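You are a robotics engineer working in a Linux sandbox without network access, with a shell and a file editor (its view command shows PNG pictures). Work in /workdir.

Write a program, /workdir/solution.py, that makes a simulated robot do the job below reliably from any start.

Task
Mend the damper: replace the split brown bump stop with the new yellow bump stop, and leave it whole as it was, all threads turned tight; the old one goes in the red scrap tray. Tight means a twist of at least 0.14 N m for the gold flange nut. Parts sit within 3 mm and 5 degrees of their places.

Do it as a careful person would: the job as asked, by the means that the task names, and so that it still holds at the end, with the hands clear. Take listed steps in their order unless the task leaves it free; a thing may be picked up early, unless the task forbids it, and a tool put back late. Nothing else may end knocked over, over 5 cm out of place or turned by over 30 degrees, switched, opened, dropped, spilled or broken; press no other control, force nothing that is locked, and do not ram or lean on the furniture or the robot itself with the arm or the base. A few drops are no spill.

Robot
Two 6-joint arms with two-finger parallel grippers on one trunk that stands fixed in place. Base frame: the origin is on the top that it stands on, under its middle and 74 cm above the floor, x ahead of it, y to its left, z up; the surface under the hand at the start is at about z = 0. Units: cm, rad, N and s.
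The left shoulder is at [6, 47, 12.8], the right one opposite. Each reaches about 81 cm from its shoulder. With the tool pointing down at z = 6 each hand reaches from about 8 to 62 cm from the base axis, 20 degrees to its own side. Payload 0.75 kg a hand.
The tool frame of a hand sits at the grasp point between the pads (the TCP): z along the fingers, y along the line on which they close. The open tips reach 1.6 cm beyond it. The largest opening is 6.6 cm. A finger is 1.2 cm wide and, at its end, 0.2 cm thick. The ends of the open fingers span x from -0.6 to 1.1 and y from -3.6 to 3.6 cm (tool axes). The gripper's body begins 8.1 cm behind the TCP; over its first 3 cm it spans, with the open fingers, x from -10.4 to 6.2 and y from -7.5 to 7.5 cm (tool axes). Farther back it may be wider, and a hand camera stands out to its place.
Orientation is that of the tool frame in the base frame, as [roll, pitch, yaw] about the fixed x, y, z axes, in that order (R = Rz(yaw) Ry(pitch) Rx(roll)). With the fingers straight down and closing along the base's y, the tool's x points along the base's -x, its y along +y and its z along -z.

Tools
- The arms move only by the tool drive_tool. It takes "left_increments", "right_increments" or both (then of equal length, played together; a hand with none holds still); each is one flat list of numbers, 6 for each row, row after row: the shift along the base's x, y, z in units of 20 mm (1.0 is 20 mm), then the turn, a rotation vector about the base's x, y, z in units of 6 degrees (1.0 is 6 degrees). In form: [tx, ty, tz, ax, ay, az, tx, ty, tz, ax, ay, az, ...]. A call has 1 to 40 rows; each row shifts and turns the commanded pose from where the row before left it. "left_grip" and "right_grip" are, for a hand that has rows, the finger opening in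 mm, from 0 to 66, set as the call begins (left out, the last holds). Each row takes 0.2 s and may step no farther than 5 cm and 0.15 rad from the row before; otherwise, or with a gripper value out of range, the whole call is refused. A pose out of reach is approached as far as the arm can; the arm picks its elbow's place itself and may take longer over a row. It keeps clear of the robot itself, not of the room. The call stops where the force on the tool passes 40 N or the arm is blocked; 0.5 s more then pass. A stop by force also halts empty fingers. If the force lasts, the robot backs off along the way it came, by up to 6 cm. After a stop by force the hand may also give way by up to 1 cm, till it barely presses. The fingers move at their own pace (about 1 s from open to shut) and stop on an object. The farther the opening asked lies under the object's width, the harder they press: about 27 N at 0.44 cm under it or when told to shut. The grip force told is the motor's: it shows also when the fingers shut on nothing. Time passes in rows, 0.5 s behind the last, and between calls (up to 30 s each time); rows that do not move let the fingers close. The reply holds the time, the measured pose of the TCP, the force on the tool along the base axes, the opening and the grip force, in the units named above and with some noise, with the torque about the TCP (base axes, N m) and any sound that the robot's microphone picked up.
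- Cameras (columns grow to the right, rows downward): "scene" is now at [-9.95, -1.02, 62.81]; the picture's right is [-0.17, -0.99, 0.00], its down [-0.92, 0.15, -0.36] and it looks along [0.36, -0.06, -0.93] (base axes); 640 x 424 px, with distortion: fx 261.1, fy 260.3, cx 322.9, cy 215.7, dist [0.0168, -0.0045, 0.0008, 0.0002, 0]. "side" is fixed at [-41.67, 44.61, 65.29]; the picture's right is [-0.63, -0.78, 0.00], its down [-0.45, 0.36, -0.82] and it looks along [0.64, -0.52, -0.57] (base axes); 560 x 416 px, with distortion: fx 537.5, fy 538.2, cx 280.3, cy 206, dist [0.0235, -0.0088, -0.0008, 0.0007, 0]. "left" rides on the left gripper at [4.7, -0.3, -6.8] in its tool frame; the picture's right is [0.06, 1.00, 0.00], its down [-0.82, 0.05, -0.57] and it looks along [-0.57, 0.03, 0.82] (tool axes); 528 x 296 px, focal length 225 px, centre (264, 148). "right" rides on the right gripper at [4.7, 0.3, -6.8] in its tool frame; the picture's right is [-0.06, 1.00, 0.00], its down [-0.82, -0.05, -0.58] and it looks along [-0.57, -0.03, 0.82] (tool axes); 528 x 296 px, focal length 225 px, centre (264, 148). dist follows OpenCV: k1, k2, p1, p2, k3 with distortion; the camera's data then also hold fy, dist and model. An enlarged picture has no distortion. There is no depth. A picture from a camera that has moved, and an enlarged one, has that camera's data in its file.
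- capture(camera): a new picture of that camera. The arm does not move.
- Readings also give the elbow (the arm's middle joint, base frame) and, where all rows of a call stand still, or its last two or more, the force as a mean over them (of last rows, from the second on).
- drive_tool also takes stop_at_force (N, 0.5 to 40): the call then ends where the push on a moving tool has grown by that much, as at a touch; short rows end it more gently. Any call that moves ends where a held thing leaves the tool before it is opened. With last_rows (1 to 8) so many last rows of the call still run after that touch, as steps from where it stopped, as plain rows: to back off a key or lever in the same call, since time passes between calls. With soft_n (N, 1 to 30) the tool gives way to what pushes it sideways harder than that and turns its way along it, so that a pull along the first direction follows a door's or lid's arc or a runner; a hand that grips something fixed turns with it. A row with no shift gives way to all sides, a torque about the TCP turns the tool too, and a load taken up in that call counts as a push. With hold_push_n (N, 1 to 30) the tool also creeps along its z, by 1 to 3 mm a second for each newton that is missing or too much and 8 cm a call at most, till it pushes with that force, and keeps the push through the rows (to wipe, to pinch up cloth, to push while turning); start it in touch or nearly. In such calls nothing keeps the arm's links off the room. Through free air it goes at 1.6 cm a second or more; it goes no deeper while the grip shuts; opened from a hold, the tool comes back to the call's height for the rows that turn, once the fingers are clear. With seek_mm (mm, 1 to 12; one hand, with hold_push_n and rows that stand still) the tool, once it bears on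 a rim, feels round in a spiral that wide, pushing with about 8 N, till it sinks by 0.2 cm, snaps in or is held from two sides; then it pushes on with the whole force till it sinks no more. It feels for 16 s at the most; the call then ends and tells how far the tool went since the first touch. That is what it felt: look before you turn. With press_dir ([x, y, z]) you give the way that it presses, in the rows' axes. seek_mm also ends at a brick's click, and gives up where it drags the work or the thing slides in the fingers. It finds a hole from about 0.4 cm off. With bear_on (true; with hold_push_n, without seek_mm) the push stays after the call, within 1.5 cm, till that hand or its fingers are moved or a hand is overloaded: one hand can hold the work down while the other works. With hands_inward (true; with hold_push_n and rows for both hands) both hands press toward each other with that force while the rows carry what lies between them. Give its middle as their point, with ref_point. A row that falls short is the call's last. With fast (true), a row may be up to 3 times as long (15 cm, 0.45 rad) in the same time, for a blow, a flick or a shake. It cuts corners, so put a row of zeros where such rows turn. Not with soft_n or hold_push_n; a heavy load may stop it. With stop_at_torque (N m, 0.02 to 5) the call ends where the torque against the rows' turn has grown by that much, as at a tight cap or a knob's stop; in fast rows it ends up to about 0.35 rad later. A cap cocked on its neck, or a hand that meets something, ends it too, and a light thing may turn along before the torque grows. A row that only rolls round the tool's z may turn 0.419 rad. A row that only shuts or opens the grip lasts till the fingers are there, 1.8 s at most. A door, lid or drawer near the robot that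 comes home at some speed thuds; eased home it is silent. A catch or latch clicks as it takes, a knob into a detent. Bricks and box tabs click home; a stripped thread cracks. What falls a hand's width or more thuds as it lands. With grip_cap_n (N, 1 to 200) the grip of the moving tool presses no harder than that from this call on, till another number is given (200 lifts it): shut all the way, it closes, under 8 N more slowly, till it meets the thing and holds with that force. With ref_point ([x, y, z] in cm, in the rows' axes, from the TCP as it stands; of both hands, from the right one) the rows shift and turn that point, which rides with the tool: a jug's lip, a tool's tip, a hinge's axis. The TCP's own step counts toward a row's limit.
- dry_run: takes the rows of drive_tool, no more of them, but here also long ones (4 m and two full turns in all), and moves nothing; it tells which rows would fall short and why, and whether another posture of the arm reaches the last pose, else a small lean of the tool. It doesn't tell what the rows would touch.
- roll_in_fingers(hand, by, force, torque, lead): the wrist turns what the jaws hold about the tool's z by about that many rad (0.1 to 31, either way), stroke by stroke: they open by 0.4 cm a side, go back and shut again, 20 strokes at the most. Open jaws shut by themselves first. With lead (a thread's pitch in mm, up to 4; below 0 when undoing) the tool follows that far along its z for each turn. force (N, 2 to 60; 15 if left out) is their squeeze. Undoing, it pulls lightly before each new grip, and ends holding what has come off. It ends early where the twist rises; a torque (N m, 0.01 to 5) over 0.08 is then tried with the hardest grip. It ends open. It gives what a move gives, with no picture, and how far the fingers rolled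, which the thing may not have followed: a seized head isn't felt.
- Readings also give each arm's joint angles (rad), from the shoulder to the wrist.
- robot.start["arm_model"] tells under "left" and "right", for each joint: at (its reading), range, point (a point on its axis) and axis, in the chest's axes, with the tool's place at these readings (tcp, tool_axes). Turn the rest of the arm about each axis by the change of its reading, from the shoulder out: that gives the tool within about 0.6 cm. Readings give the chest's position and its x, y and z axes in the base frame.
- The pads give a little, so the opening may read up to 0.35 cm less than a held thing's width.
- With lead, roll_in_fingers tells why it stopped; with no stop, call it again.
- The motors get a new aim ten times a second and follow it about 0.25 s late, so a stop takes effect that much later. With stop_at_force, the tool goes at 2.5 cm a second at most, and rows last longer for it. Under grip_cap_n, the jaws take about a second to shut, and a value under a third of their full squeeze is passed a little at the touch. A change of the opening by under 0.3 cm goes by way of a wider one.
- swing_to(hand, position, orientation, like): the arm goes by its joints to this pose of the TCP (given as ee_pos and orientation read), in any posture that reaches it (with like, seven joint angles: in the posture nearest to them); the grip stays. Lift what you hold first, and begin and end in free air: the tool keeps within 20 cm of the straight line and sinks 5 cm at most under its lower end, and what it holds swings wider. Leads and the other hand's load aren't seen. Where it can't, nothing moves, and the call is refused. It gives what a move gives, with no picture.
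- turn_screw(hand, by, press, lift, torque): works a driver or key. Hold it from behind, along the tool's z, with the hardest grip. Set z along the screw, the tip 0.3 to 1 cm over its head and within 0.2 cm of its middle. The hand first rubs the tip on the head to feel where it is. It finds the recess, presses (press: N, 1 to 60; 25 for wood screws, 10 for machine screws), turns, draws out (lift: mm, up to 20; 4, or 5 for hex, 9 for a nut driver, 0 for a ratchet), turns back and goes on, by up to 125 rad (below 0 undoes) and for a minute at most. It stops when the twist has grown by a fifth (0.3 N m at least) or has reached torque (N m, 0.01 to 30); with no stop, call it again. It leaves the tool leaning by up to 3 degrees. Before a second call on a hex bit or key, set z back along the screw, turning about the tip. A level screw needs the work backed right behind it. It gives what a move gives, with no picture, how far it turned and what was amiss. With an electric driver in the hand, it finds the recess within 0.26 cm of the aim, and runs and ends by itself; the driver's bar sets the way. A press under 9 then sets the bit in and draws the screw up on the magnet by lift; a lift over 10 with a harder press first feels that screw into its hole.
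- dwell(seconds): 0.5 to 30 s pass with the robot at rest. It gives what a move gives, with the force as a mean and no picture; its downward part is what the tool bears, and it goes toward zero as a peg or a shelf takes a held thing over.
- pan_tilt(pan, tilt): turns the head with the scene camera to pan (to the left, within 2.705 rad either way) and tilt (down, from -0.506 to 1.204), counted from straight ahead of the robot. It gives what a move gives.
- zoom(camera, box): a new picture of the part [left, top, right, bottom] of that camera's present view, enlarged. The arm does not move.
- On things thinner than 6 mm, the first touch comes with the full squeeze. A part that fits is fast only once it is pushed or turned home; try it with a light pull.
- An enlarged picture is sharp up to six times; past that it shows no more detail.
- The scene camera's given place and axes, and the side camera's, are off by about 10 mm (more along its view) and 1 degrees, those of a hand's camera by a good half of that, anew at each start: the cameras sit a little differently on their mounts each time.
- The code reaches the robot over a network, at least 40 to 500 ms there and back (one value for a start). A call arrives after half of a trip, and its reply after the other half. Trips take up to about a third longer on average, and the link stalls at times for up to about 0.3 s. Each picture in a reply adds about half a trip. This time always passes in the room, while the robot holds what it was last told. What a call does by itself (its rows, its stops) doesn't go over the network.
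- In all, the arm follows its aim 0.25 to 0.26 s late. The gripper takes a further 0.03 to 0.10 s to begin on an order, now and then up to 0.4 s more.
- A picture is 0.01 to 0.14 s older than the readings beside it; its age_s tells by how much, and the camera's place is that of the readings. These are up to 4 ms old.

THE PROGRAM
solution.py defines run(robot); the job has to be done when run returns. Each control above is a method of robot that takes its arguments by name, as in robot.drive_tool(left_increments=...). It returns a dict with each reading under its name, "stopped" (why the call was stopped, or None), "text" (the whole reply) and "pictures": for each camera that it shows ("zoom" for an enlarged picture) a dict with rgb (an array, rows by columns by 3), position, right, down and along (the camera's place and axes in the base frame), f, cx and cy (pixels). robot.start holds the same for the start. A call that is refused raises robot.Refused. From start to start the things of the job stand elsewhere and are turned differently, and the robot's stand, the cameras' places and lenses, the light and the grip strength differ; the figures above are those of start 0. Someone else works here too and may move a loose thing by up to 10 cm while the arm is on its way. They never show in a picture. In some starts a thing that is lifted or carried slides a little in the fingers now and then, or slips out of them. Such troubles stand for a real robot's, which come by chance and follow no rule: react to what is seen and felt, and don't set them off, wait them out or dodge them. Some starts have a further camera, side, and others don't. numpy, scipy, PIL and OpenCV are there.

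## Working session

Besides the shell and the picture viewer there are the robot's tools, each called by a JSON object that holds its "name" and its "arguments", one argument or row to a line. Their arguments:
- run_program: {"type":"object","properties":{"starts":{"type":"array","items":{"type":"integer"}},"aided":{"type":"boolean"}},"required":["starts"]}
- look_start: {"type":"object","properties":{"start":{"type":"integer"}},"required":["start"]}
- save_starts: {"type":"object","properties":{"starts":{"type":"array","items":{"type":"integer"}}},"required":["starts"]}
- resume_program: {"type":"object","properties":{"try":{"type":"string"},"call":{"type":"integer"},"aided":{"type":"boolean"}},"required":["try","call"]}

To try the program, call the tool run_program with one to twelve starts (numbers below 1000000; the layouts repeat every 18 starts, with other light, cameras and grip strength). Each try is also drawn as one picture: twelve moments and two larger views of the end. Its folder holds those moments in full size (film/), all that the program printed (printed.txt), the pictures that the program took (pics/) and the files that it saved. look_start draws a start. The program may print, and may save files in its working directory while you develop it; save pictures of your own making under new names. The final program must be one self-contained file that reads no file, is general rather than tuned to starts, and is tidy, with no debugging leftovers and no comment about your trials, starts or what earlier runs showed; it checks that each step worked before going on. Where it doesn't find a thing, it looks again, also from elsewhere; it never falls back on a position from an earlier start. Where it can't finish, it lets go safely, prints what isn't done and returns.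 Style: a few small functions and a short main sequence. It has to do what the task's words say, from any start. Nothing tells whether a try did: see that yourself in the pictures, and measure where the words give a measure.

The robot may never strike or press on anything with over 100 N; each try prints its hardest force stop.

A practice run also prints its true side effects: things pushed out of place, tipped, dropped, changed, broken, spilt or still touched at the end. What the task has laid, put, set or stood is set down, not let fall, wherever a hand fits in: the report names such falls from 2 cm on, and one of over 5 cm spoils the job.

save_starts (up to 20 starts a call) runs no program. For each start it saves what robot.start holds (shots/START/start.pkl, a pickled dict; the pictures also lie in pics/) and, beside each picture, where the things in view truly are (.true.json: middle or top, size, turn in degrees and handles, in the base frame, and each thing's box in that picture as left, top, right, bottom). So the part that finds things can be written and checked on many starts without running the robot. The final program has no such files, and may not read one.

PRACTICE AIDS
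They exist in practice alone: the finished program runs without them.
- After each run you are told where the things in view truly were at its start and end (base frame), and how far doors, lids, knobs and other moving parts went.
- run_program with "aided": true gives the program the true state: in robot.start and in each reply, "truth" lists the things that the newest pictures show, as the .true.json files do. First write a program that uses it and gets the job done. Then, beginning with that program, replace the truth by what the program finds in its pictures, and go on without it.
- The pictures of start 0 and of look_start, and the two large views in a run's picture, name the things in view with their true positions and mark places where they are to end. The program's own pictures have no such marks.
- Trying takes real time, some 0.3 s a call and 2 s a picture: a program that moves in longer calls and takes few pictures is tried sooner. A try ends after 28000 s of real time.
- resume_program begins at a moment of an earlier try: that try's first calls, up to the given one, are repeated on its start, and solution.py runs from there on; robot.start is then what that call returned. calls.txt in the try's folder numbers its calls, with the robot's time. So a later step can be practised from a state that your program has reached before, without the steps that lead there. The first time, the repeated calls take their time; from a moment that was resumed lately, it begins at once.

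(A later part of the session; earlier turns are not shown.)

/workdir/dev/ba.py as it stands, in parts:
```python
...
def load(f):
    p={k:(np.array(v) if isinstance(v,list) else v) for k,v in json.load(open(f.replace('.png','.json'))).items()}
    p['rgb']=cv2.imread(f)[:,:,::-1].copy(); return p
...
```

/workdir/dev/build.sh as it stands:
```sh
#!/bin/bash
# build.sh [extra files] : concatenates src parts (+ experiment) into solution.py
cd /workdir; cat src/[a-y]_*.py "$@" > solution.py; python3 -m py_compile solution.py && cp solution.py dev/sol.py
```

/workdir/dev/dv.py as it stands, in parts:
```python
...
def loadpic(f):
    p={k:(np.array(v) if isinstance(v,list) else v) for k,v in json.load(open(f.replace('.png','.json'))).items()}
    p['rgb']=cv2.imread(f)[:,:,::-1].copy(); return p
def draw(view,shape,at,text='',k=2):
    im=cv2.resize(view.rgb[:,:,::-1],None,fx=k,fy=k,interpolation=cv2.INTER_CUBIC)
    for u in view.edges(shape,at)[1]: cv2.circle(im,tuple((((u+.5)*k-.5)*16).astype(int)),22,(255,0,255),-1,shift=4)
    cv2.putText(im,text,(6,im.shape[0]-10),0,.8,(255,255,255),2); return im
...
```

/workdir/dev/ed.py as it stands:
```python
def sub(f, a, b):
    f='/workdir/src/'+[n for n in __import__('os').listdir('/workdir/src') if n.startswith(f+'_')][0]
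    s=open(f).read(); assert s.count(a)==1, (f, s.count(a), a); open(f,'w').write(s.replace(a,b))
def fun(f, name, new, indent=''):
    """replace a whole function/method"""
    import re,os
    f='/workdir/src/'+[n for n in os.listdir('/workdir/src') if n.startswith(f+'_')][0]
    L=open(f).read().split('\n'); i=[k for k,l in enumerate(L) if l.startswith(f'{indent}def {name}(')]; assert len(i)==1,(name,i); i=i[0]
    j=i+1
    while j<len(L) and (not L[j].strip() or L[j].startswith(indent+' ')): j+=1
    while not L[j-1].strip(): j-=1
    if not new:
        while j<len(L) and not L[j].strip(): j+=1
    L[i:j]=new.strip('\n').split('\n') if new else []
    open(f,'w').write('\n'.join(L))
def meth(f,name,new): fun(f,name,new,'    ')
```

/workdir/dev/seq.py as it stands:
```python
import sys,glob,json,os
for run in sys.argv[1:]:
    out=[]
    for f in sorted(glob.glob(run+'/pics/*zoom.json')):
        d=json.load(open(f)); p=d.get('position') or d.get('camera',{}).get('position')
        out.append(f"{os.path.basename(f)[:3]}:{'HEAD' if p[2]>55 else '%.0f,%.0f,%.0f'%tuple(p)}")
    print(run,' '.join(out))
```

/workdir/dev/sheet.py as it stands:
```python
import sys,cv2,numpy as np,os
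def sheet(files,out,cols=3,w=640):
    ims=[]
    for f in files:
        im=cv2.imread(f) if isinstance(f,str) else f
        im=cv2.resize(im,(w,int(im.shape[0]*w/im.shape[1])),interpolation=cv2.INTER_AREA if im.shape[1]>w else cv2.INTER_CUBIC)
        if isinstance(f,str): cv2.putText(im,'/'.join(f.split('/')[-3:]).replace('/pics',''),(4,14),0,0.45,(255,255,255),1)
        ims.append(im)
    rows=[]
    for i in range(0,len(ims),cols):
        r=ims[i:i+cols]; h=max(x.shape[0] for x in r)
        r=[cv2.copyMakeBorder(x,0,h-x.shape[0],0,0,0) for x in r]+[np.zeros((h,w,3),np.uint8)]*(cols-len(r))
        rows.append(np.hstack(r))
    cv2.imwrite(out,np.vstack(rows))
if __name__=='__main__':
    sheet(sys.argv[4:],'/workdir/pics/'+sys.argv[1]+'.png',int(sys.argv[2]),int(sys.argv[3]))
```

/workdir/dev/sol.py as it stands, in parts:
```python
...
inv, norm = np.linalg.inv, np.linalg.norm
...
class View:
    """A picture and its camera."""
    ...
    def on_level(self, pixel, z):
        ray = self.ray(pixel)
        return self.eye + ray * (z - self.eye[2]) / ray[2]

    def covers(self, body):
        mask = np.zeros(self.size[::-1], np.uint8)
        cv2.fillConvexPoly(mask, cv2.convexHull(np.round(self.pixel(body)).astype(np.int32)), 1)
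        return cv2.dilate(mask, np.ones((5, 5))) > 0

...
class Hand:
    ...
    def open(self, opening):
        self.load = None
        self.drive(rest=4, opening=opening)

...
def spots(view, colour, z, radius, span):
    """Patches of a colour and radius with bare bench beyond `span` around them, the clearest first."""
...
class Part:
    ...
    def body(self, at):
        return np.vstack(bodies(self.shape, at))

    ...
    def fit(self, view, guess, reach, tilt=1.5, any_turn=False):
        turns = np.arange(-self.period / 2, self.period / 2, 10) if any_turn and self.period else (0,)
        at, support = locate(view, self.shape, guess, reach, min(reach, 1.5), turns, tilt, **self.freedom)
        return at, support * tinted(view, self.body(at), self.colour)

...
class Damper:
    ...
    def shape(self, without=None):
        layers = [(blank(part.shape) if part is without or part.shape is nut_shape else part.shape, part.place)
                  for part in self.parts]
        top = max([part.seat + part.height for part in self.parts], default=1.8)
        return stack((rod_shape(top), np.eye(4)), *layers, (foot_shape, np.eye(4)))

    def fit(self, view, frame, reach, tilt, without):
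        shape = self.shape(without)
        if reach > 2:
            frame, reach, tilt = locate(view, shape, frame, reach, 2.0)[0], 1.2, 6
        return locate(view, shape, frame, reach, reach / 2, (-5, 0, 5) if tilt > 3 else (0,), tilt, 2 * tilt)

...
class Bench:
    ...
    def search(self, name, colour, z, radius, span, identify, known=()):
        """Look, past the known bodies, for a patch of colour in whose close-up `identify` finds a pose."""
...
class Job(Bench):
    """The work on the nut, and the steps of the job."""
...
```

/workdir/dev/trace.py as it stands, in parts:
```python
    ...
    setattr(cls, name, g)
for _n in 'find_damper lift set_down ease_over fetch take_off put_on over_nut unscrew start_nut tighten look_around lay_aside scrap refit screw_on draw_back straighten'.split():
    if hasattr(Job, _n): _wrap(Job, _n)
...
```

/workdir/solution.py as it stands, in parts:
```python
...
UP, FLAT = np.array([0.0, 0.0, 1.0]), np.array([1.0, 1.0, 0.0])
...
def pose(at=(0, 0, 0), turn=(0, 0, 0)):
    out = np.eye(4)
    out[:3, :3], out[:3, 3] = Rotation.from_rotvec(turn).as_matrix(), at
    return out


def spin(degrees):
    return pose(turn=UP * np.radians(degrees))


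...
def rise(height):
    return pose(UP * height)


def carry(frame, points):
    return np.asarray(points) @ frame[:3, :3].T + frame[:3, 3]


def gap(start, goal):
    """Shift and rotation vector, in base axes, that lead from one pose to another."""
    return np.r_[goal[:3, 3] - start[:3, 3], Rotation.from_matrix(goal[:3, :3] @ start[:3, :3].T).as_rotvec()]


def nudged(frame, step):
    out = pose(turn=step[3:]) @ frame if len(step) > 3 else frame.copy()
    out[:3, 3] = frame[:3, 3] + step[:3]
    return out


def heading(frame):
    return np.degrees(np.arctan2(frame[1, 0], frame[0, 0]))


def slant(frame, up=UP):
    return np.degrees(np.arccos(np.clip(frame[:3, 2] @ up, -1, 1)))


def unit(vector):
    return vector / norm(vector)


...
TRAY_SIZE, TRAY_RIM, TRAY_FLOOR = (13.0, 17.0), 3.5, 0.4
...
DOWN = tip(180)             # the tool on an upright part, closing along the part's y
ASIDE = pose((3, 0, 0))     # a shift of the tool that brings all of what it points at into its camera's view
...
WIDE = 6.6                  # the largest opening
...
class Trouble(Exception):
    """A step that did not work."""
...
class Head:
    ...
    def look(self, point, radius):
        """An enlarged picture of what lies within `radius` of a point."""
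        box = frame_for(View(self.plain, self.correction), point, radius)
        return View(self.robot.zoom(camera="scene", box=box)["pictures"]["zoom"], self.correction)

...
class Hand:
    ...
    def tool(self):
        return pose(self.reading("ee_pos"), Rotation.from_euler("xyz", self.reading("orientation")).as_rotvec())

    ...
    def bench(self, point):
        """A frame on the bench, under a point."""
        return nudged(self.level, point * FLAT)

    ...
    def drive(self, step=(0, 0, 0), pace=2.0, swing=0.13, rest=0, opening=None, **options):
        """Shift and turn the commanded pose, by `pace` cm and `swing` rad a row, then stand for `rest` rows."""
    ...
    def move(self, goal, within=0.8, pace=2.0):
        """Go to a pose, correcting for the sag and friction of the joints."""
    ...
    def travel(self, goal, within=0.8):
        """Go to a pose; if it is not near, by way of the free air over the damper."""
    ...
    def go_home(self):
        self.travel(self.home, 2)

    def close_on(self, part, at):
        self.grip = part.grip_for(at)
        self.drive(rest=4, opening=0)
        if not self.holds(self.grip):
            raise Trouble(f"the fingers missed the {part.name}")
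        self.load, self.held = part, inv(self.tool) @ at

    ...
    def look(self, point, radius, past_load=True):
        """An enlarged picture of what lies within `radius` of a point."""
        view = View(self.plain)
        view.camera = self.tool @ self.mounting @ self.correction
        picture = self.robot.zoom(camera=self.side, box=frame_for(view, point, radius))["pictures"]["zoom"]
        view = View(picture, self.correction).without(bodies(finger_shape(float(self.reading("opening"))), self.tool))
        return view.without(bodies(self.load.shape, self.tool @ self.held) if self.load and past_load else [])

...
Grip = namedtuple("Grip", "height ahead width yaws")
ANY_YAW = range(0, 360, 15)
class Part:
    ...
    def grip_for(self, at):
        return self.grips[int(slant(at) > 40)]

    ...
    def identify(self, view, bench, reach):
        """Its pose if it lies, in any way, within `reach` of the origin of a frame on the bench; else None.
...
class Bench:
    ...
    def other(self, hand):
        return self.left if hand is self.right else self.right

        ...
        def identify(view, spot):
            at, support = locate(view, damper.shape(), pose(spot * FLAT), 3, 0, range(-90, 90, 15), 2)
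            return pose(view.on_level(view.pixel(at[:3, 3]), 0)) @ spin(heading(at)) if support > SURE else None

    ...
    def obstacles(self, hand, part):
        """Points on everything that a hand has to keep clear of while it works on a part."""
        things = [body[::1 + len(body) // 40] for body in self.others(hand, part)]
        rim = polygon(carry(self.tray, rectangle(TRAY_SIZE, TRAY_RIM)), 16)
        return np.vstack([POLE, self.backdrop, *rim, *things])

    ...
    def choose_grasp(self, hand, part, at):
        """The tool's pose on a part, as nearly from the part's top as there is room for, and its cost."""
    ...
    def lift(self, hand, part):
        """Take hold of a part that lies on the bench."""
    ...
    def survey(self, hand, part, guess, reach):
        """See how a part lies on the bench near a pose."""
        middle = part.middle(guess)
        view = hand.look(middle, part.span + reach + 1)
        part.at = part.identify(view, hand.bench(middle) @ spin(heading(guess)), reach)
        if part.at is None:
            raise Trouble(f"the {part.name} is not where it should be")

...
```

View /workdir/runs/034_start82/film.png

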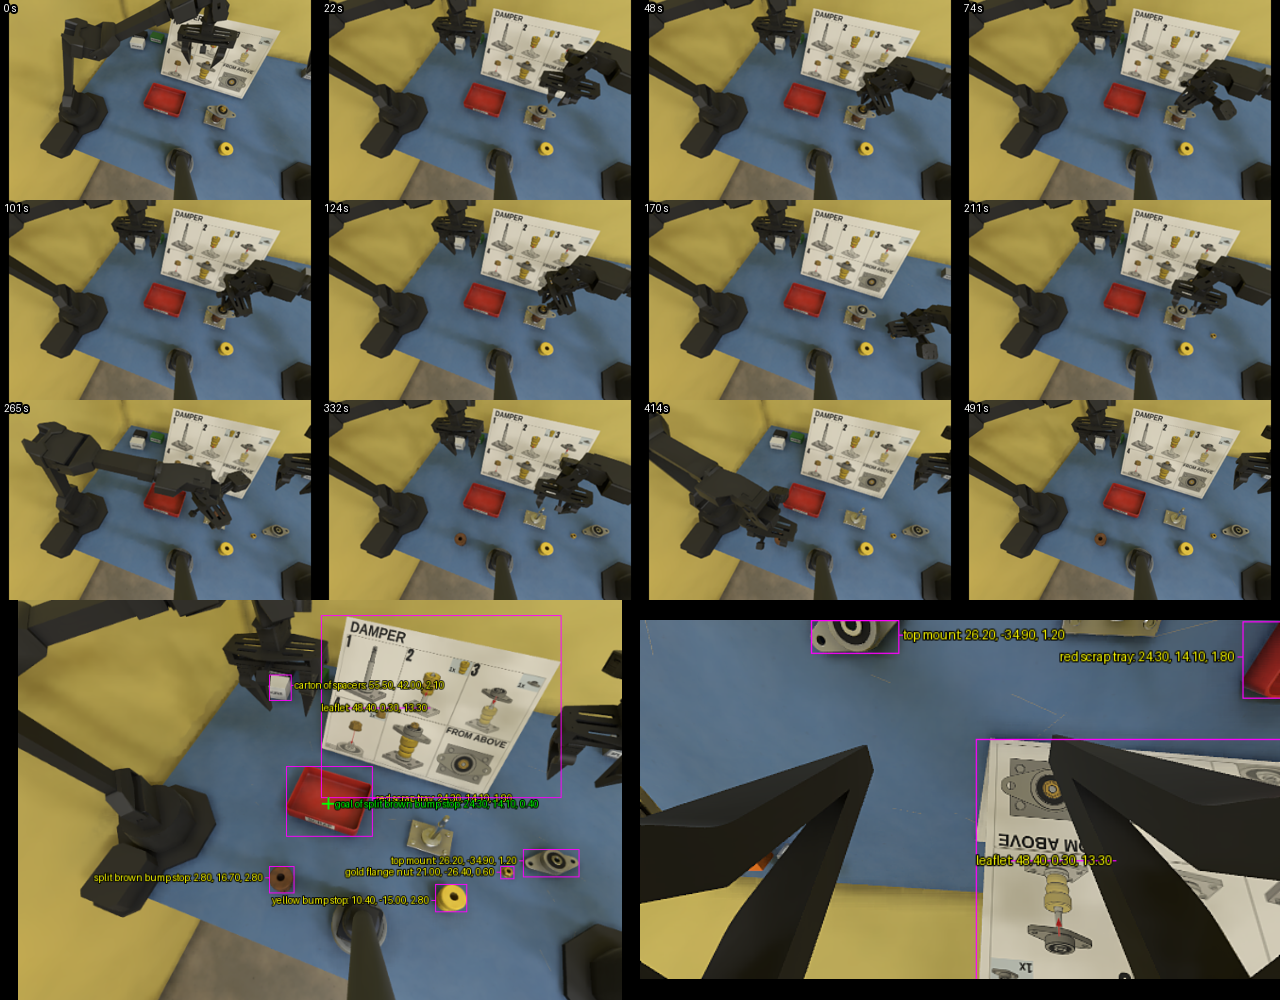

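View /workdir/runs/034_start85/film.png

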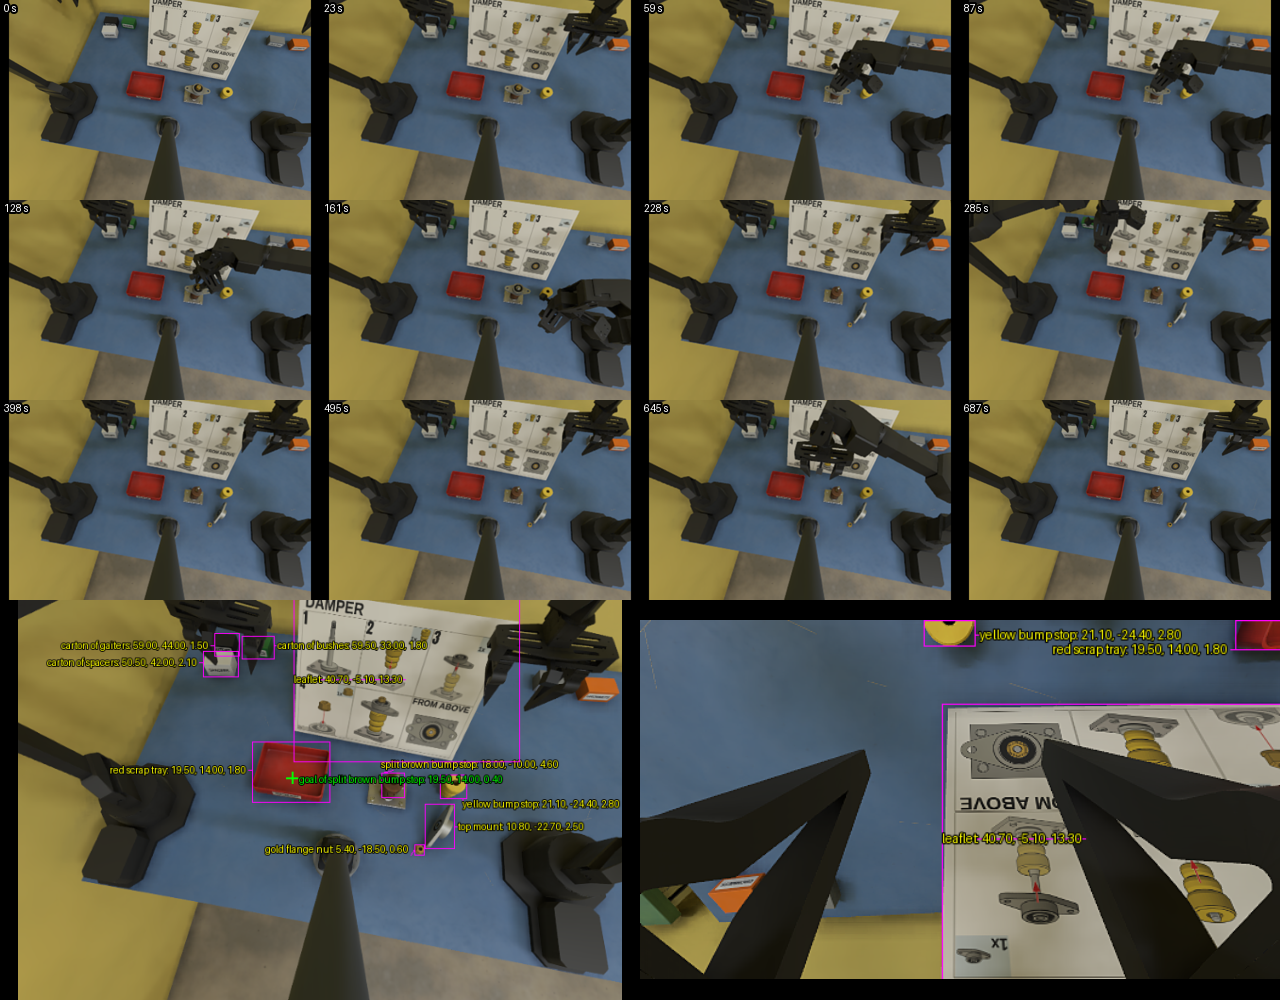

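```bash
cd /workdir && sed -n 131,213p runs/034_start82/trace.txt | cut -c1-190
```

```text
[172 254s] > scrap brown stop
[172 254s] > take_off left brown stop
[174 259s]    choose_grasp left brown stop  [ 21.63 -10.11   6.49  -8.72 -18.71 -49.44] 24
[178 266s]    fit59 <lamb 0.61 [ 3.69  1.64 -0.47  2.42 -1.66  0.12]
[178 266s]    fit60 <lamb 0.77 [ 0.28  0.14  0.04  1.55 -3.01  2.96]
[180 267s]    fit61 <lamb 0.87 [0.06 0.06 0.02 0.13 0.15 0.59]
[180 267s]    fit62 <lamb 0.87 [-0.    0.   -0.01  0.09  0.09  0.05]
[182 271s]    fit63 <lamb 0.89 [-0.56 -0.29 -0.14  0.14  0.27 -0.38]
[184 272s]    fit64 <lamb 0.89 [-0.15 -0.18  0.02  0.19 -0.03 -0.08]
[186 276s]    close_on brown stop  4.35 32.4 [-1.53  0.25 -4.38  8.22 18.96 44.88]
[187 282s]    choose_rest left  [22.08 14.04 -0.02] h45 s6 tool [ 21.67  13.45   4.58   4.07 -24.32  -0.98]
[192 289s]    tray_floor left [22.08 14.04 -0.02] h-0 s6
[192 289s] > set_down left 
[192 289s]    choose_rest left  [22.08 14.04 -0.02] h45 s6 tool [ 21.67  13.45   4.58   4.07 -24.32  -0.98]
[193 289s]    fit65 stop_ 0.87 [ 0.28 -0.22 -0.37 -0.16 -2.16  0.07]
[193 289s]    check_load  True [-1.43  0.   -4.83  7.28 16.96 45.21]
[193 289s]    choose_rest left  [22.08 14.04 -0.02] h45 s6 tool [ 21.58  13.66   4.98   4.19 -22.16  -1.13]
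[195 291s]    fit66 stop_ 0.85 [-0.01  0.03  0.08  0.12 -0.3  -0.01]
[195 291s]    check_load  True [-1.41  0.04 -4.75  7.27 16.63 45.2 ]
[196 294s]    press  1.07 z 7.08 [0.  0.  5.1] [-3.32 22.81  1.01 -0.62 -0.57 46.4 ]
[197 297s]    press  0.0 z 7.08 [ 0.3 -0.3  4.9] [-3.32 22.82  1.01 -0.61 -0.56 46.46]
[197 297s] TROUBLE in set_down left  something is in the way of the brown stop
[197 297s] TROUBLE in scrap brown stop something is in the way of the brown stop
[197 297s] > draw_back 
[199 300s]    free_spot left [ 5.75 17.   -0.41]
[199 300s] > set_down left 
[199 300s]    choose_rest left  [ 5.75 17.   -0.41] h45 s6 tool [  5.29  16.61   4.51   4.07 -21.86  -1.1 ]
[203 306s]    fit67 stop_ 0.80 [-0.04  0.   -0.07  0.13  0.21  0.02]
[203 306s]    check_load  True [-1.47  0.04 -4.8   7.47 16.79 45.18]
[203 306s]    choose_rest left  [ 5.75 17.   -0.41] h45 s6 tool [  5.31  16.61   4.57   3.94 -22.07  -1.1 ]
[205 308s]    fit68 stop_ 0.81 [ 0.02  0.02  0.09 -0.04 -0.01 -0.  ]
[205 308s]    check_load  True [-1.42  0.06 -4.72  7.43 16.79 45.18]
[206 311s]    press  2.06 z 5.5 [-0.3 -0.5  1.6] [-19.97  25.43   0.36   0.12  -0.28  46.92]
[207 314s]    press  0.26 z 5.24 [ 0.7 -0.7  4.3] [-19.97  25.36   0.11  -0.09  -0.33  46.88]
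[208 316s]    press  0.01 z 5.23 [-0.7 -0.9  7.5] [-19.96  25.34   0.1   -0.19  -0.29  46.84]
[211 320s]    fit69 stop_ 0.91 [ 6.21 17.15  0.48] h45 s6
[211 320s]    survey left brown stop   [ 6.21 17.15  0.48] h45 s6 {}
[219 333s]    fit70 stop_ 0.58 [-0.78 -0.01 -2.01  0.02  0.01 -0.  ]
[219 333s]    NOT TINTED brown
[219 333s]    fit71 stop_ 0.55 [-1.    0.04 -2.65  0.    0.02  0.  ]
[219 333s]    NOT TINTED brown
[219 333s]    fit72 stop_ 0.39 [-1.78  0.16  0.24 -0.02  0.49  0.01]
[219 333s]    NOT TINTED brown
[219 333s]    fit73 stop_ 0.18 [ 0.9   0.91  1.76 -0.08 -0.12  0.  ]
[219 333s]    NOT TINTED brown
[219 333s]    fit74 stop_ 0.20 [ 1.62  0.63 -0.77  0.14 -0.1  -0.01]
[219 333s]    NOT TINTED brown
[219 333s]    fit75 stop_ 0.17 [ 0.29  1.16 -0.7   0.03  0.23  0.  ]
[219 333s]    NOT TINTED brown
[219 333s]    fit76 stop_ 0.30 [-1.09  1.59  1.24  0.17 -1.4  -0.05]
[219 333s]    NOT TINTED brown
[221 337s]    fit77 stop_ 0.50 [-0.94 -0.13  1.41  0.13 -0.09 -0.01]
[221 337s]    NOT TINTED brown
[221 337s]    fit78 stop_ 0.52 [-1.02 -0.09 -0.07  0.14 -0.06 -0.01]
[221 337s]    NOT TINTED brown
[221 337s]    fit79 stop_ 0.51 [-1.09 -0.04 -1.6   0.12 -0.13 -0.01]
[221 337s]    NOT TINTED brown
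[221 337s]    fit80 stop_ 0.54 [-1.25 -0.28 -2.53  0.09  0.06 -0.  ]
[221 337s]    NOT TINTED brown
[221 337s]    fit81 stop_ 0.53 [-1.25  0.03 -4.29 -0.13 -0.05  0.01]
[221 337s]    NOT TINTED brown
[221 337s]    fit82 stop_ 0.26 [-0.97 -0.15 -1.82 -0.14  0.24  0.01]
[221 337s]    NOT TINTED brown
[221 337s]    fit83 stop_ 0.30 [-0.88 -0.57 -1.92  0.1   0.06 -0.  ]
[221 337s]    NOT TINTED brown
[221 337s]    recheck right brown stop [] {}
[221 337s] > scrap brown stop
[222 337s]    find_tray  [22.   14.12  0.  ] h180 s0
[224 337s]    fit84 stop_ 0.88 [ 0.61 16.35  1.11] h-0 s3
[224 337s]    find brown stop [ 0.77 16.57  0.16] h-0 s3 {}
[224 337s] > fetch left brown stop
[224 337s]    choose_grasp left brown stop  [ 0.96 16.47  4.86  1.21  2.29 -0.04] 0
[224 337s]    choose_grasp right brown stop  [  1.04  16.39   4.82  44.09 -17.27 128.81] 1203
[224 337s] > lift left brown stop
[226 345s]    choose_grasp left brown stop  [ 0.96 16.47  4.86  1.21  2.29 -0.04] 0
[229 350s]    fit85 stop_ 0.26 [ 4.35 17.87 -2.13] h-0 s6
[229 350s]    fit86 stop_ 0.11 [ 2.05 15.71 -0.25] h29 s73
[229 350s]    fit87 stop_ 0.34 [ 5.06 17.47  4.15] h180 s169
[229 350s] TROUBLE in survey left brown stop   the brown stop is not where it should be
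[229 350s] TROUBLE in lift left brown stop the brown stop is not where it should be
[229 350s] TROUBLE in fetch left brown stop the brown stop is not where it should be
[229 350s] TROUBLE in scrap brown stop the brown stop is not where it should be
[229 350s] > draw_back 
```

```bash
cd /workdir
cat > dev/t26.py <<'E'
import re,pickle,numpy as np
np.set_printoptions(precision=1,suppress=True)
end={78:(25.0,15.0),79:(19.5,19.1),80:(23.1,19.9),81:(16.7,14.0),82:(19.7,12.8),83:(24.1,24.8),84:(24.3,14.2),86:(15.8,17.9),87:(18.3,26.5),88:(23.0,19.2),89:(20.7,15.5)}
tray={78:(24.5,14),79:(19.5,19),80:(24.5,19),81:(19.5,14),82:(24.5,14),83:(24.5,24),84:(24.5,14),86:(14.5,19),87:(19.5,24),88:(24.5,19),89:(19.5,14)}
for s in end:
    L=open(f'runs/034_start{s}/trace.txt').read().split('\n')
    i=next(k for k,l in enumerate(L) if '> take_off left' in l); j=next(k for k in range(i,len(L)) if 'close_on' in L[k])
    ks=[int(m.group(1)) for l in L[i:j] if (m:=re.search(r'fit(\d+)',l))]
    a,b=(pickle.load(open(f'runs/034_start{s}/fit_{k:03d}.pkl','rb')) for k in (ks[0],ks[-1]))
    head=a['guess'][:2,3]; t=np.array(tray[s]); true=t-(1.5,24)
    est=np.array(re.search(r'tray_floor left \[(.*?)\]',' '.join(L)).group(1).split(),float)[:2]
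    err=np.array(end[s])-t
    out=[err+ (b['at']@[0,0,h,1])[:2]-head for h in (0,5,9)]
    print(s,'landed',err,'with offset at z=0,5,9',*out,'| head: damper',head-true,'tray',est-t)
E
python3 dev/t26.py; cat dev/dbg.py | head -60; sed -n 1,25p dev/e20.py
```

```text
78 landed [0.5 1. ] with offset at z=0,5,9 [-0.1  0.6] [-0.1  0.6] [-0.1  0.6] | head: damper [0.6 0.3] tray [0.6 0.9]
79 landed [0.  0.1] with offset at z=0,5,9 [-0.3 -0.4] [-0.2 -0.4] [-0.2 -0.4] | head: damper [0.4 0.7] tray [-0.1  0.2]
80 landed [-1.4  0.9] with offset at z=0,5,9 [-0.6 -0.3] [-0.6 -0.3] [-0.6 -0.2] | head: damper [-0.7  1.2] tray [-1.3  1. ]
81 landed [-2.8  0. ] with offset at z=0,5,9 [-0.4 -0.3] [-0.3 -0.3] [-0.2 -0.3] | head: damper [-2.2  0.6] tray [-2.6  0.4]
82 landed [-4.8 -1.2] with offset at z=0,5,9 [-1.5  0.2] [-1.8 -0.2] [-2.1 -0.6] | head: damper [-1.3 -0.2] tray [-2.4  0. ]
83 landed [-0.4  0.8] with offset at z=0,5,9 [-0.1 -0.3] [-0.1 -0.1] [-0.1  0. ] | head: damper [-0.7  0.3] tray [-0.6  0.2]
84 landed [-0.2  0.2] with offset at z=0,5,9 [ 0.1 -0.1] [ 0.3 -0. ] [0.5 0. ] | head: damper [-0.2  0.7] tray [-0.2  1.1]
86 landed [ 1.3 -1.1] with offset at z=0,5,9 [ 0.2 -0.2] [ 0.5 -0.3] [ 0.7 -0.4] | head: damper [ 0.9 -0.1] tray [ 1. -0.]
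87 landed [-1.2  2.5] with offset at z=0,5,9 [-1.3  0.7] [-1.3  0.9] [-1.2  1.1] | head: damper [-0.8  0.8] tray [-1.2  1. ]
88 landed [-1.5  0.2] with offset at z=0,5,9 [-0.5 -0.2] [-0.9 -0.3] [-1.2 -0.3] | head: damper [-0.3 -0.1] tray [-1.  -0.4]
89 landed [1.2 1.5] with offset at z=0,5,9 [-0.5  0.8] [-0.4  1. ] [-0.2  1.1] | head: damper [1.2 0.2] tray [0.8 1.3]

import pickle
np.set_printoptions(precision=2, suppress=True, linewidth=170)
def deg(g): return np.r_[g[:3], np.degrees(g[3:])]
def truth(r, name):
    for t in r.get('truth', []):
        if t['name'] == name: return t
def show(h, tag='', text=False):
    r = h.reply; k = h.side
    print(tag, 't', r['time'], deg(gap(DOWN, h.tool)), 'F', r[k+'_wrist_force'], 'M', r[k+'_moment'], 'open', r[k+'_opening'], r[k+'_gripper_force'], 'stop', r['stopped'])
    if text: print('   TEXT', [l for l in r['text'].split('\n') if not l.startswith(('left_', 'right_', 'chest', 'head', 'time'))])
_n = [0]; _cams = {}
def snap(view, shape, at, text=''):
    im = cv2.resize(view.rgb[:, :, ::-1], None, fx=2, fy=2, interpolation=cv2.INTER_CUBIC)
    if shape is not None:
        for u in view.edges(shape, at)[1]: cv2.circle(im, tuple((((u+.5)*2-.5)*16).astype(int)), 22, (255, 0, 255), -1, shift=4)
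    cv2.putText(im, text, (6, im.shape[0]-10), 0, .8, (255, 255, 255), 2)
    _n[0] += 1; cv2.imwrite(f'fit_{_n[0]:03d}.jpg', im)
def watch(robot, point, radius=5, cam='scene'):
    if cam not in _cams: _cams[cam] = View(robot.start['pictures'][cam]) if cam in robot.start.get('pictures', {}) else View(robot.capture(camera=cam)['pictures'][cam])
    v = _cams[cam]
    r = robot.zoom(camera=cam, box=frame_for(v, np.array(point, float), radius)); snap(View(r['pictures']['zoom']), None, None, cam)
class Counting:
    """dev only: counts calls, remembers the newest truth"""
    def __init__(self, robot, n=0): self._r, self.n, self.start, self.Refused, self.truth = robot, n, robot.start, robot.Refused, {}; self.note(robot.start)
    def note(self, r):
        for t in r.get('truth', []) or []: self.truth[t['name']] = t
    def __getattr__(self, k):
        f = getattr(self._r, k)
        def call(**a):
            r = f(**a); self.n += 1; self.note(r); return r
        return call
def tr(robot, *names):
    for n in names:
        for k, t in robot.truth.items():
            if n in k and 'centre' in t: print('      truth', n, t['centre'], t['yaw'], t['tilt'])
import os, copy
def checkpoint(robot, tag, **state):
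    out = {k: ({a: b for a, b in v.__dict__.items() if a != 'robot' and not callable(b)} if hasattr(v, '__dict__') else v) for k, v in state.items()}
    pickle.dump((robot.n, out), open(f'state_{tag}.pkl', 'wb')); print('CHECKPOINT', tag, 'call', robot.n)
def restore(robot, path):
    robot.n, out = pickle.load(open(path, 'rb')); return out
def rehand(robot, d):
    h = Hand.__new__(Hand); h.__dict__.update(d); h.robot = robot; return h

# ---- experiment: put parts into odd attitudes and let the job right them
def upset(job, part, target, pick=0):
    hand = job.right
    log('=== UPSET', part.name, target)
    job.fetch(hand, part)
    hand.travel(nudged(hand.tool, UP * 6))
    spot, around, options = job.free_spot(hand), job.obstacles(hand, part), []
    for h in range(4, 22):
        for way, yaw in product((1, -1), ANY_YAW):
            goal = spot @ rise(h) @ spin(yaw) @ tip(way * target) @ DOWN
            if hand.lowest(goal) > 2.5: options.append((hand.awkwardness(goal, 6.6, around), goal))
        good = sorted([o for o in options if o[0] < 100], key=lambda o: o[0])
        if good: break
    if not good: raise Trouble('no pose')
    cost, goal = good[int(pick * (len(good) - 1))]; log('   cost', cost, len(good), h)
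    hand.travel(nudged(goal, UP * 5)); hand.move(goal, .5)
    hand.open(WIDE); hand.drive(UP * 8); hand.go_home()
def _run(robot):
    job = Job(robot)
    def right_it(part):
        job.fetch(job.right, part); job.right.travel(nudged(job.right.tool, UP * 6)); job.set_down(job.right, job.free_spot(job.right))
    for s in [(job.look_around, job.new)] + ([(job.lay_aside, job.nut), (job.lay_aside, job.mount)] if any(c[0] != 'new' for c in CASES) else []): job.attempt(*s)
    for name, *a in CASES:
        part = getattr(job, name)
```

```bash
cd /workdir && cp -r src dev/src_v5 && python3 - <<'E'
import sys
sys.path.insert(0,'dev')
from ed import sub
# (1) tray by way of the damper
sub('g','''        damper.frames[self.left] = pose(carry(true, UP * 9) * FLAT) @ spin(heading(true))
''','''        damper.frames[self.left] = damper.frames[self.head] = pose(carry(true, UP * 9) * FLAT) @ spin(heading(true))
''')
sub('f','''Each hand has its own idea of where it is."""''','''Each camera has its own idea of where it is."""''')
sub('h','''        """Go over the tray, and make sure that its floor is below."""
        floor = hand.bench(self.tray[:3, 3]) @ rise(TRAY_FLOOR)
''','''        """Go over the tray, reckoned from the damper, and make sure that its floor is below."""
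        offset = gap(self.damper.frames[self.head], self.damper.frames[hand])[:3]
        floor = hand.bench(self.tray[:3, 3] + offset) @ rise(TRAY_FLOOR)
''')
# (2) a wider second look
sub('g','''        """See how a part lies on the bench near a pose."""
        middle = part.middle(guess)
        view = hand.look(middle, part.span + reach + 1)
        part.at = part.identify(view, hand.bench(middle) @ spin(heading(guess)), reach)
        if part.at is None:
            raise Trouble(f"the {part.name} is not where it should be")
''','''        """See how a part lies on the bench near a pose; if it is not there, look wider from farther back."""
        middle = part.middle(guess)
        for wider in (0, 5):
            if wider:
                hand.move(nudged(hand.tool @ ASIDE, UP * 7))
            view = hand.look(middle, part.span + reach + wider + 1)
            part.at = part.identify(view, hand.bench(middle) @ spin(heading(guess)), reach + wider)
            if part.at is not None:
                return
        raise Trouble(f"the {part.name} is not where it should be")
''')
# (3) the mount on its edge
sub('f','''ANY_YAW = range(0, 360, 15)
''','''ANY_YAW = range(0, 360, 15)
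PUSH = Grip(4.7, 3.2, 0.0, (0, 180))    # no grip: where shut fingers stand to push the mount off its edge
''')
sub('f','''        self.grips = grips          # for when it is upright, and for when it is not
''','''        self.grips = grips          # by the tilt at which it lies
''')
sub('f','''# the tilts at which it lies still, and from how far beyond it settles into each''','''# the tilts at which it lies still, and from within what angle it settles into each''')
sub('f','''        return self.grips[int(slant(at) > 40)]
''','''        return self.grips[min(self.grips, key=lambda tilt: abs(tilt - slant(at)))]
''')
sub('f','''            rolls = (0, self.period / 2) if self.period and tilt % 180 else (0,)
''','''            rolls = (-15, 0, 15, 30) if self.period and tilt % 180 else (0,)
''')
sub('g','''rests={0: 12, 79: 40, 180: 20},
                    grips=(Grip(4.5, 0.2, 4.6, ANY_YAW), Grip(4.4, 0.8, 4.6, ANY_YAW)))''','''rests={0: 15, 79: 42, 180: 22},
                    grips={0: Grip(4.5, 0.2, 4.6, ANY_YAW), 79: Grip(4.4, 0.8, 4.6, ANY_YAW)})''')
sub('g','''lean=13, rests={0: 84, 180: 40},
                          grips=(Grip(1.6, 1.0, 4.8, (0, 180)), Grip(0.4, 0.7, 5.2, (90, 270))))''','''lean=13, rests={0: 85, 98: 0, 180: 42},
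                          grips={0: Grip(1.6, 1.0, 4.8, (0, 180)), 98: PUSH, 180: Grip(0.4, 0.7, 5.2, (90, 270))})''')
sub('g','''rests={0: 44, 104: 24, 180: 24},
                        grips=(Grip(0.8, 1.25, 1.7, range(0, 360, 60)), Grip(0.1, 1.1, 2.2, ANY_YAW)))''','''rests={0: 45, 104: 25, 180: 25},
                        grips={0: Grip(0.8, 1.25, 1.7, range(0, 360, 60)), 104: Grip(0.1, 1.1, 2.2, ANY_YAW)})''')
sub('g','product(range(0, slack + 1, 4), (1, -1))','product(range(0, slack, 4), (1, -1))')
sub('g','''        grip, around, options = part.grip_for(at), self.obstacles(hand, part), []
''','''        grip, around, options = part.grip_for(at), self.obstacles(hand, part), [(DOWN, 2 * HOPELESS)]
''')
sub('g','''                cost = abs(lean) + 50 * (abs(lean) > part.lean) + 1000 * max(0, abs(tool[2, 1]) - 0.12)
                cost += 15 * (part is self.mount and yaw == 180)    # so that it goes back the way round it was
''','''                cost = abs(lean) + 50 * (abs(lean) > part.lean) + 1000 * max(0, abs(tool[2, 1]) - 0.12)
                cost += 15 * (part is self.mount and yaw == 180)    # so that it goes back the way round it was
                cost = slant(tool @ DOWN) if grip is PUSH else cost
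''')
sub('g','''MIDDLE = np.array([18.0, 0.0, 0.0])
''','''HOPELESS = 1400         # the cost from which on a grasp is not tried
MIDDLE = np.array([18.0, 0.0, 0.0])
''')
sub('g','''    def lift(self, hand, part):
        """Take hold of a part that lies on the bench."""
        self.other(hand).go_home()
        hand.open(part.span * 2 + 1.6)
        hand.travel(part.at @ self.choose_grasp(hand, part, part.at)[0] @ rise(-9), 0.5)
        self.survey(hand, part, part.at, 3)
        grasp = self.choose_grasp(hand, part, part.at)[0]
''','''    def approach(self, hand, part):
        """Bring the open fingers to a part that lies on the bench, looking again at each stage of the way."""
        def way_in():
            grasp, cost = self.choose_grasp(hand, part, part.at)
            if cost > HOPELESS:
                raise Trouble(f"the {part.name} lies where the hand cannot get at it")
            return grasp

        self.other(hand).go_home()
        hand.open(part.span * 2 + 1.6)
        hand.travel(part.at @ way_in() @ rise(-9), 0.5)
        self.survey(hand, part, part.at, 3)
        grasp = way_in()
''')
sub('g','''        hand.move(part.at @ grasp, 0.12, pace=1)
        hand.close_on(part, part.at)
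        part.at = None
''','''        hand.move(part.at @ grasp, 0.12, pace=1)
''')
sub('g','''    def fetch(self, hand, part):
''','''    def push_over(self, hand, part):
        """With shut fingers, tip a part that stands on its edge onto its underside."""
        away = -unit(part.at[:3, 2] * FLAT)
        hand.drive(rest=4, opening=0)
        hand.drive(away * 6, pace=0.4)
        hand.drive(UP * 9, opening=WIDE)
        self.survey(hand, part, pose(part.at[:3, 3] + away * 3), 3)

    def fetch(self, hand, part):
''')
sub('g','''            if costs[helper] > 1400:
                raise Trouble(f"the {part.name} lies where no hand can get at it")
            self.lift(helper, part)
''','''            self.approach(helper, part)
            if part.grip_for(part.at) is PUSH:
                self.push_over(helper, part)
                continue
            helper.close_on(part, part.at)
            part.at = None
''')
E
sed -i "s/find_damper lift set_down/find_damper approach push_over set_down/" dev/trace.py; dev/build.sh; awk 'length>120' solution.py; python3 dev/seq.py runs/034_start85 | cut -c1-1500; grep -n -E "STOP|SOUND|TROUBLE" runs/034_start85/trace.txt | head -5; sed -n 25,50p dev/e20.py; cat dev/dv.py | head -40
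```

```text
runs/034_start85 004:22,23,33 008:22,-23,33 009:HEAD 010:HEAD 012:11,-10,29 015:10,-9,28 017:HEAD 018:HEAD 019:HEAD 020:HEAD 025:13,-9,26 029:13,-9,22 030:13,-9,22 037:15,-5,19 039:15,-5,19 050:15,-5,19 060:15,-5,20 070:15,-5,20 086:15,-5,20 096:15,-5,20 106:15,-5,20 117:15,-5,20 123:HEAD 128:7,-14,18 130:7,-14,12 137:7,-14,14 143:9,-9,25 145:10,-9,26 146:10,-9,26 149:13,-9,23 151:13,-9,19 155:HEAD 167:9,-9,24 169:14,-13,24 170:HEAD 171:HEAD 172:HEAD 173:HEAD 174:HEAD 175:HEAD 178:HEAD 179:HEAD 180:HEAD 181:HEAD 182:HEAD 183:HEAD 185:9,-14,32 186:9,-14,32 187:9,-14,32 190:24,-15,32 191:24,-15,32 192:24,-15,32 193:24,-15,32 196:29,-12,32 197:29,-12,32 198:29,-12,32 199:29,-12,32 200:29,-12,32 204:20,-15,32 205:20,-15,32 206:20,-15,32 207:20,-15,32 208:20,-15,32 209:20,-15,32 212:9,0,32 213:9,0,32 214:9,0,32 215:9,0,32 219:9,14,32 220:9,14,32 222:24,15,32 225:29,11,32 226:29,11,32 230:20,15,32 231:20,15,32 232:20,15,32 233:20,15,32 234:20,15,32 235:20,15,32 238:9,-0,32 239:9,-0,32 240:9,-0,32 241:9,-0,32 242:9,-0,32 251:9,-10,24 253:15,-13,24 254:HEAD 255:HEAD 256:HEAD 258:HEAD 259:HEAD 260:HEAD 262:HEAD 263:HEAD 264:HEAD 265:HEAD 266:HEAD 267:HEAD 269:9,-14,32 270:9,-14,32 271:9,-14,32 272:9,-14,32 275:24,-15,32 276:24,-15,32 277:24,-15,32 278:24,-15,32 281:29,-12,32 282:29,-12,32 283:29,-12,32 284:29,-12,32 285:29,-12,32 288:20,-15,32 289:20,-15,32 290:20,-15,32 291:20,-15,32 292:20,-15,32 293:20,-15,32 297:9,0,32 298:9,0,32 299:9,0,32 300:9,0,32 303:9,14,32 304:9,14,32 306:2
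97:[129 201s] TROUBLE in set_down right  the mount slipped out of the fingers
98:[129 201s] TROUBLE in lay_aside mount the mount slipped out of the fingers
100:[130 202s] STOP stopped in row 3 (right hand): the held thing left the tool; the commanded pose is now the measured one [26.91, 23.61, 26.05] [17.8, -9.04, 17.58]
186:[209 301s] TROUBLE in find mount the mount is nowhere to be seen
187:[209 301s] TROUBLE in fetch right mount the mount is nowhere to be seen
        part = getattr(job, name)
        try: upset(job, part, *a)
        except Trouble as e: log('UPSET FAILED', e); job.draw_back()
        part.at = None; job.head.look(MIDDLE, 32); log('=== DROPPED', tr())
        t = _S['t']; ok = job.attempt(right_it, part); log('=== RESULT', name, ok, round(_S['t'] - t), tr()); print(name, a, ok, round(_S['t'] - t))
        if not ok: job.draw_back()
import sys; sys.path.insert(0,'/workdir/dev')
from sol import *
import pickle, json, glob, time
from sheet import sheet
np.set_printoptions(precision=3,suppress=True,linewidth=170)
def loadpic(f):
    p={k:(np.array(v) if isinstance(v,list) else v) for k,v in json.load(open(f.replace('.png','.json'))).items()}
    p['rgb']=cv2.imread(f)[:,:,::-1].copy(); return p
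def draw(view,shape,at,text='',k=2):
    im=cv2.resize(view.rgb[:,:,::-1],None,fx=k,fy=k,interpolation=cv2.INTER_CUBIC)
    for u in view.edges(shape,at)[1]: cv2.circle(im,tuple((((u+.5)*k-.5)*16).astype(int)),22,(255,0,255),-1,shift=4)
    cv2.putText(im,text,(6,im.shape[0]-10),0,.8,(255,255,255),2); return im
def deg(g): return np.r_[g[:3],np.degrees(g[3:])]
```

```bash
cd /workdir && cat > dev/t27.py <<'E'
from dv import *
class R: start=pickle.load(open(sorted(glob.glob('shots/*/start.pkl'))[0],'rb')); Refused=Exception
job=Job(R); m=job.mount; ims=[]
P='runs/034_start85/pics/%03d_zoom.png'
for wide,zooms in ((170,range(171,176)),(185,(186,187)),(190,(191,192,193)),(196,range(197,201))):
    sp=spots(View(loadpic(P%wide)),'pale',m.height*.6,2.4,m.span+1)
    print(wide,'spots',[s[:2] for s in sp])
    for z in zooms:
        v=View(loadpic(P%z)); spot=v.on_level(v.size/2,1.44); near=min(sp,key=lambda s:norm(s-spot))
        if norm(near-spot)<2.5: spot=near
        t=time.time(); at=m.identify(v,pose(spot*FLAT),2.5)
        print('  ',z,spot[:2],None if at is None else (m.middle(at),round(slant(at)),at[:3,2],at[2,1].round(2)),round(time.time()-t,1))
        if norm(spot[:2]-(10.8,-22.7))<4.5:
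            f=f'pics/e{z}.png'; cv2.imwrite(f,draw(v,m.shape,at,k=1) if at is not None else v.rgb[:,:,::-1]); ims.append(f)
import os; os.system('python3 dev/sheet.py a 3 520 '+' '.join(ims[:6]))
E
python3 dev/t27.py
```

```text
170 spots [array([ 17.5 , -12.25]), array([17.5 , -7.75]), array([35.25, 14.25]), array([ 12.25, -24.  ]), array([ 36.75, -25.25])]
   171 [35.25 14.25] None 1.8
   172 [ 36.75 -25.25] (array([ 37.071, -26.194,   2.516]), 99, array([ 0.34 ,  0.927, -0.156]), np.float64(0.44)) 1.8
   173 [ 12.25 -24.  ] (array([ 11.901, -22.905,   2.516]), 97, array([-0.328, -0.937, -0.122]), np.float64(0.35)) 1.8
   174 [34.395  2.642] None 1.8
   175 [14.544 15.059] None 1.8
185 spots [array([ 19.5, -11.5]), array([ 35., -21.]), array([17.5, -6.5]), array([ 33.25, -12.5 ]), array([ 12.25, -21.75])]
   186 [ 35. -21.] None 1.4
   187 [ 20.024 -23.289] None 1.4
190 spots [array([ 33.5 , -23.25]), array([ 11. , -23.5]), array([-10. , -25.5])]
   191 [ 33.473 -26.467] (array([ 35.457, -25.099,   2.516]), 101, array([ 0.399,  0.895, -0.197]), np.float64(0.38)) 1.4
   192 [ 11.  -23.5] (array([ 11.984, -22.06 ,   2.516]), 99, array([-0.314, -0.936, -0.157]), np.float64(0.35)) 1.4
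   193 [  5.738 -25.916] None 1.4
196 spots [array([ 19.5 , -11.25]), array([19.5, -6. ]), array([-10.  , -27.25]), array([-10.  , -15.75]), array([ 10.75, -21.75])]
   197 [-10.   -27.25] None 1.4
   198 [-10.   -15.75] None 1.4
   199 [ 10.75 -21.75] (array([ 12.029, -21.009,   2.516]), 99, array([-0.316, -0.935, -0.163]), np.float64(0.35)) 1.4
   200 [-0.388 -3.266] None 1.5
```

View /workdir/pics/a.png

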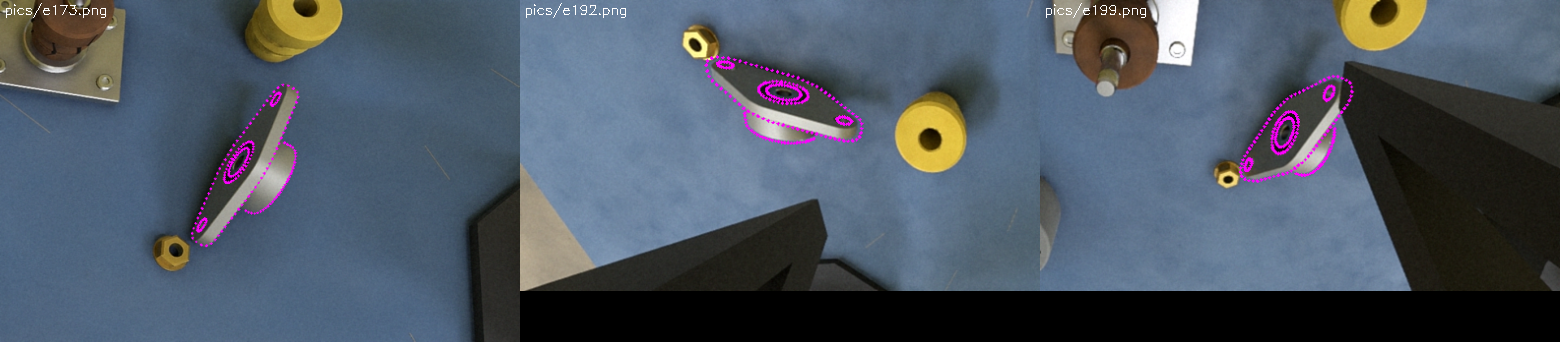

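```bash
cd /workdir && cat > dev/t28.py <<'E'
from dv import *
import re,os
def band(rgb,inside):
    around=rgb[(cv2.dilate(inside.astype(np.uint8),np.ones((13,13)))>0)&~inside]
    r,g,b=around.T.astype(float); return np.mean((b>1.15*r)|(r>1.6*g)), np.median(b/(r+1))
rows=[]
for run in sorted(glob.glob('runs/0[23][0-9]_start*')):
    if run<'runs/027' or not os.path.exists(run+'/trace.txt'): continue
    fits=[]
    for l in open(run+'/trace.txt'):
        if m:=re.search(r'fit(\d+) \S+ (\d\.\d+)',l): fits.append((float(m.group(2)),int(m.group(1))))
        elif 'NOT TINTED' in l: pass
        else:
            if re.search(r'\]    (survey|find) ',l) and fits:
                k=max(fits[-3:])[1] if ' s' in l and int(re.search(r' s(\d+)',l).group(1))>40 else fits[-1][1]
                f=f'{run}/fit_{k:03d}.jpg'; im=cv2.imread(f)[:,:,::-1].astype(int)
                pts=np.argwhere((im[...,0]-im[...,1]>60)&(im[...,2]-im[...,1]>60))[:,::-1]
                if len(pts)>10:
                    mask=np.zeros(im.shape[:2],np.uint8); cv2.fillConvexPoly(mask,cv2.convexHull(pts.astype(np.int32)),1)
                    rows.append((*band(im,cv2.dilate(mask,np.ones((3,3)))>0),f,l.split(']')[1][:30]))
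            fits=[]
rows.sort(); print(len(rows)); [print(round(r[0],2),round(r[1],2),*r[2:]) for r in rows[:8]]
print('b/r pct',np.percentile([r[1] for r in rows if 'brown' not in r[3]],[0,1,5,50]))
class R: start=pickle.load(open(sorted(glob.glob('shots/*/start.pkl'))[0],'rb')); Refused=Exception
m=Job(R).mount
for z,s in ((172,(36.75,-25.25)),(191,(33.5,-26.5))):
    v=View(loadpic('runs/034_start85/pics/%03d_zoom.png'%z)); at=m.identify(v,pose((*s,0)),2.5)
    if at is not None: print(z,band(v.rgb,v.covers(m.body(at)))); cv2.imwrite(f'pics/e{z}.png',draw(v,m.shape,at,k=1))
os.system('python3 dev/sheet.py a 4 400 pics/e172.png pics/e191.png '+' '.join(r[2] for r in rows[:2]))
E
python3 dev/t28.py
```

```text
500
0.48 1.13 runs/032_start54/fit_045.jpg     survey right nut   [ 11.81
0.5 1.14 runs/029_start35/fit_183.jpg     find yellow stop [ 17.18 -
0.57 1.19 runs/027_start20/fit_008.jpg     find yellow stop [26.54 -6
0.58 1.15 runs/032_start56/fit_044.jpg     survey right mount   [  9.
0.62 1.16 runs/032_start56/fit_033.jpg     survey right nut   [  3.69
0.62 1.25 runs/032_start55/fit_085.jpg     find mount [ 25.94 -34.75 
0.66 1.45 runs/034_start81/fit_008.jpg     find yellow stop [ 20.58 -
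0.68 1.2 runs/032_start61/fit_035.jpg     survey right nut   [ 18.69
b/r pct [1.131 1.178 1.245 1.43 ]
172 (np.float64(0.3438405797101449), np.float64(0.8964623905663749))[ WARN:0@0.015] global loadsave.cpp:275 findDecoder imread_('pics/e191.png'): can't open/read file: check file path/integrity
Traceback (most recent call last):
  File "/workdir/dev/sheet.py", line 16, in <module>
    sheet(sys.argv[4:],'/workdir/pics/'+sys.argv[1]+'.png',int(sys.argv[2]),int(sys.argv[3]))
    ~~~~~^^^^^^^^^^^^^^^^^^^^^^^^^^^^^^^^^^^^^^^^^^^^^^^^^^^^^^^^^^^^^^^^^^^^^^^^^^^^^^^^^^^^
  File "/workdir/dev/sheet.py", line 6, in sheet
    im=cv2.resize(im,(w,int(im.shape[0]*w/im.shape[1])),interpolation=cv2.INTER_AREA if im.shape[1]>w else cv2.INTER_CUBIC)
                            ^^^^^^^^
AttributeError: 'NoneType' object has no attribute 'shape'
```

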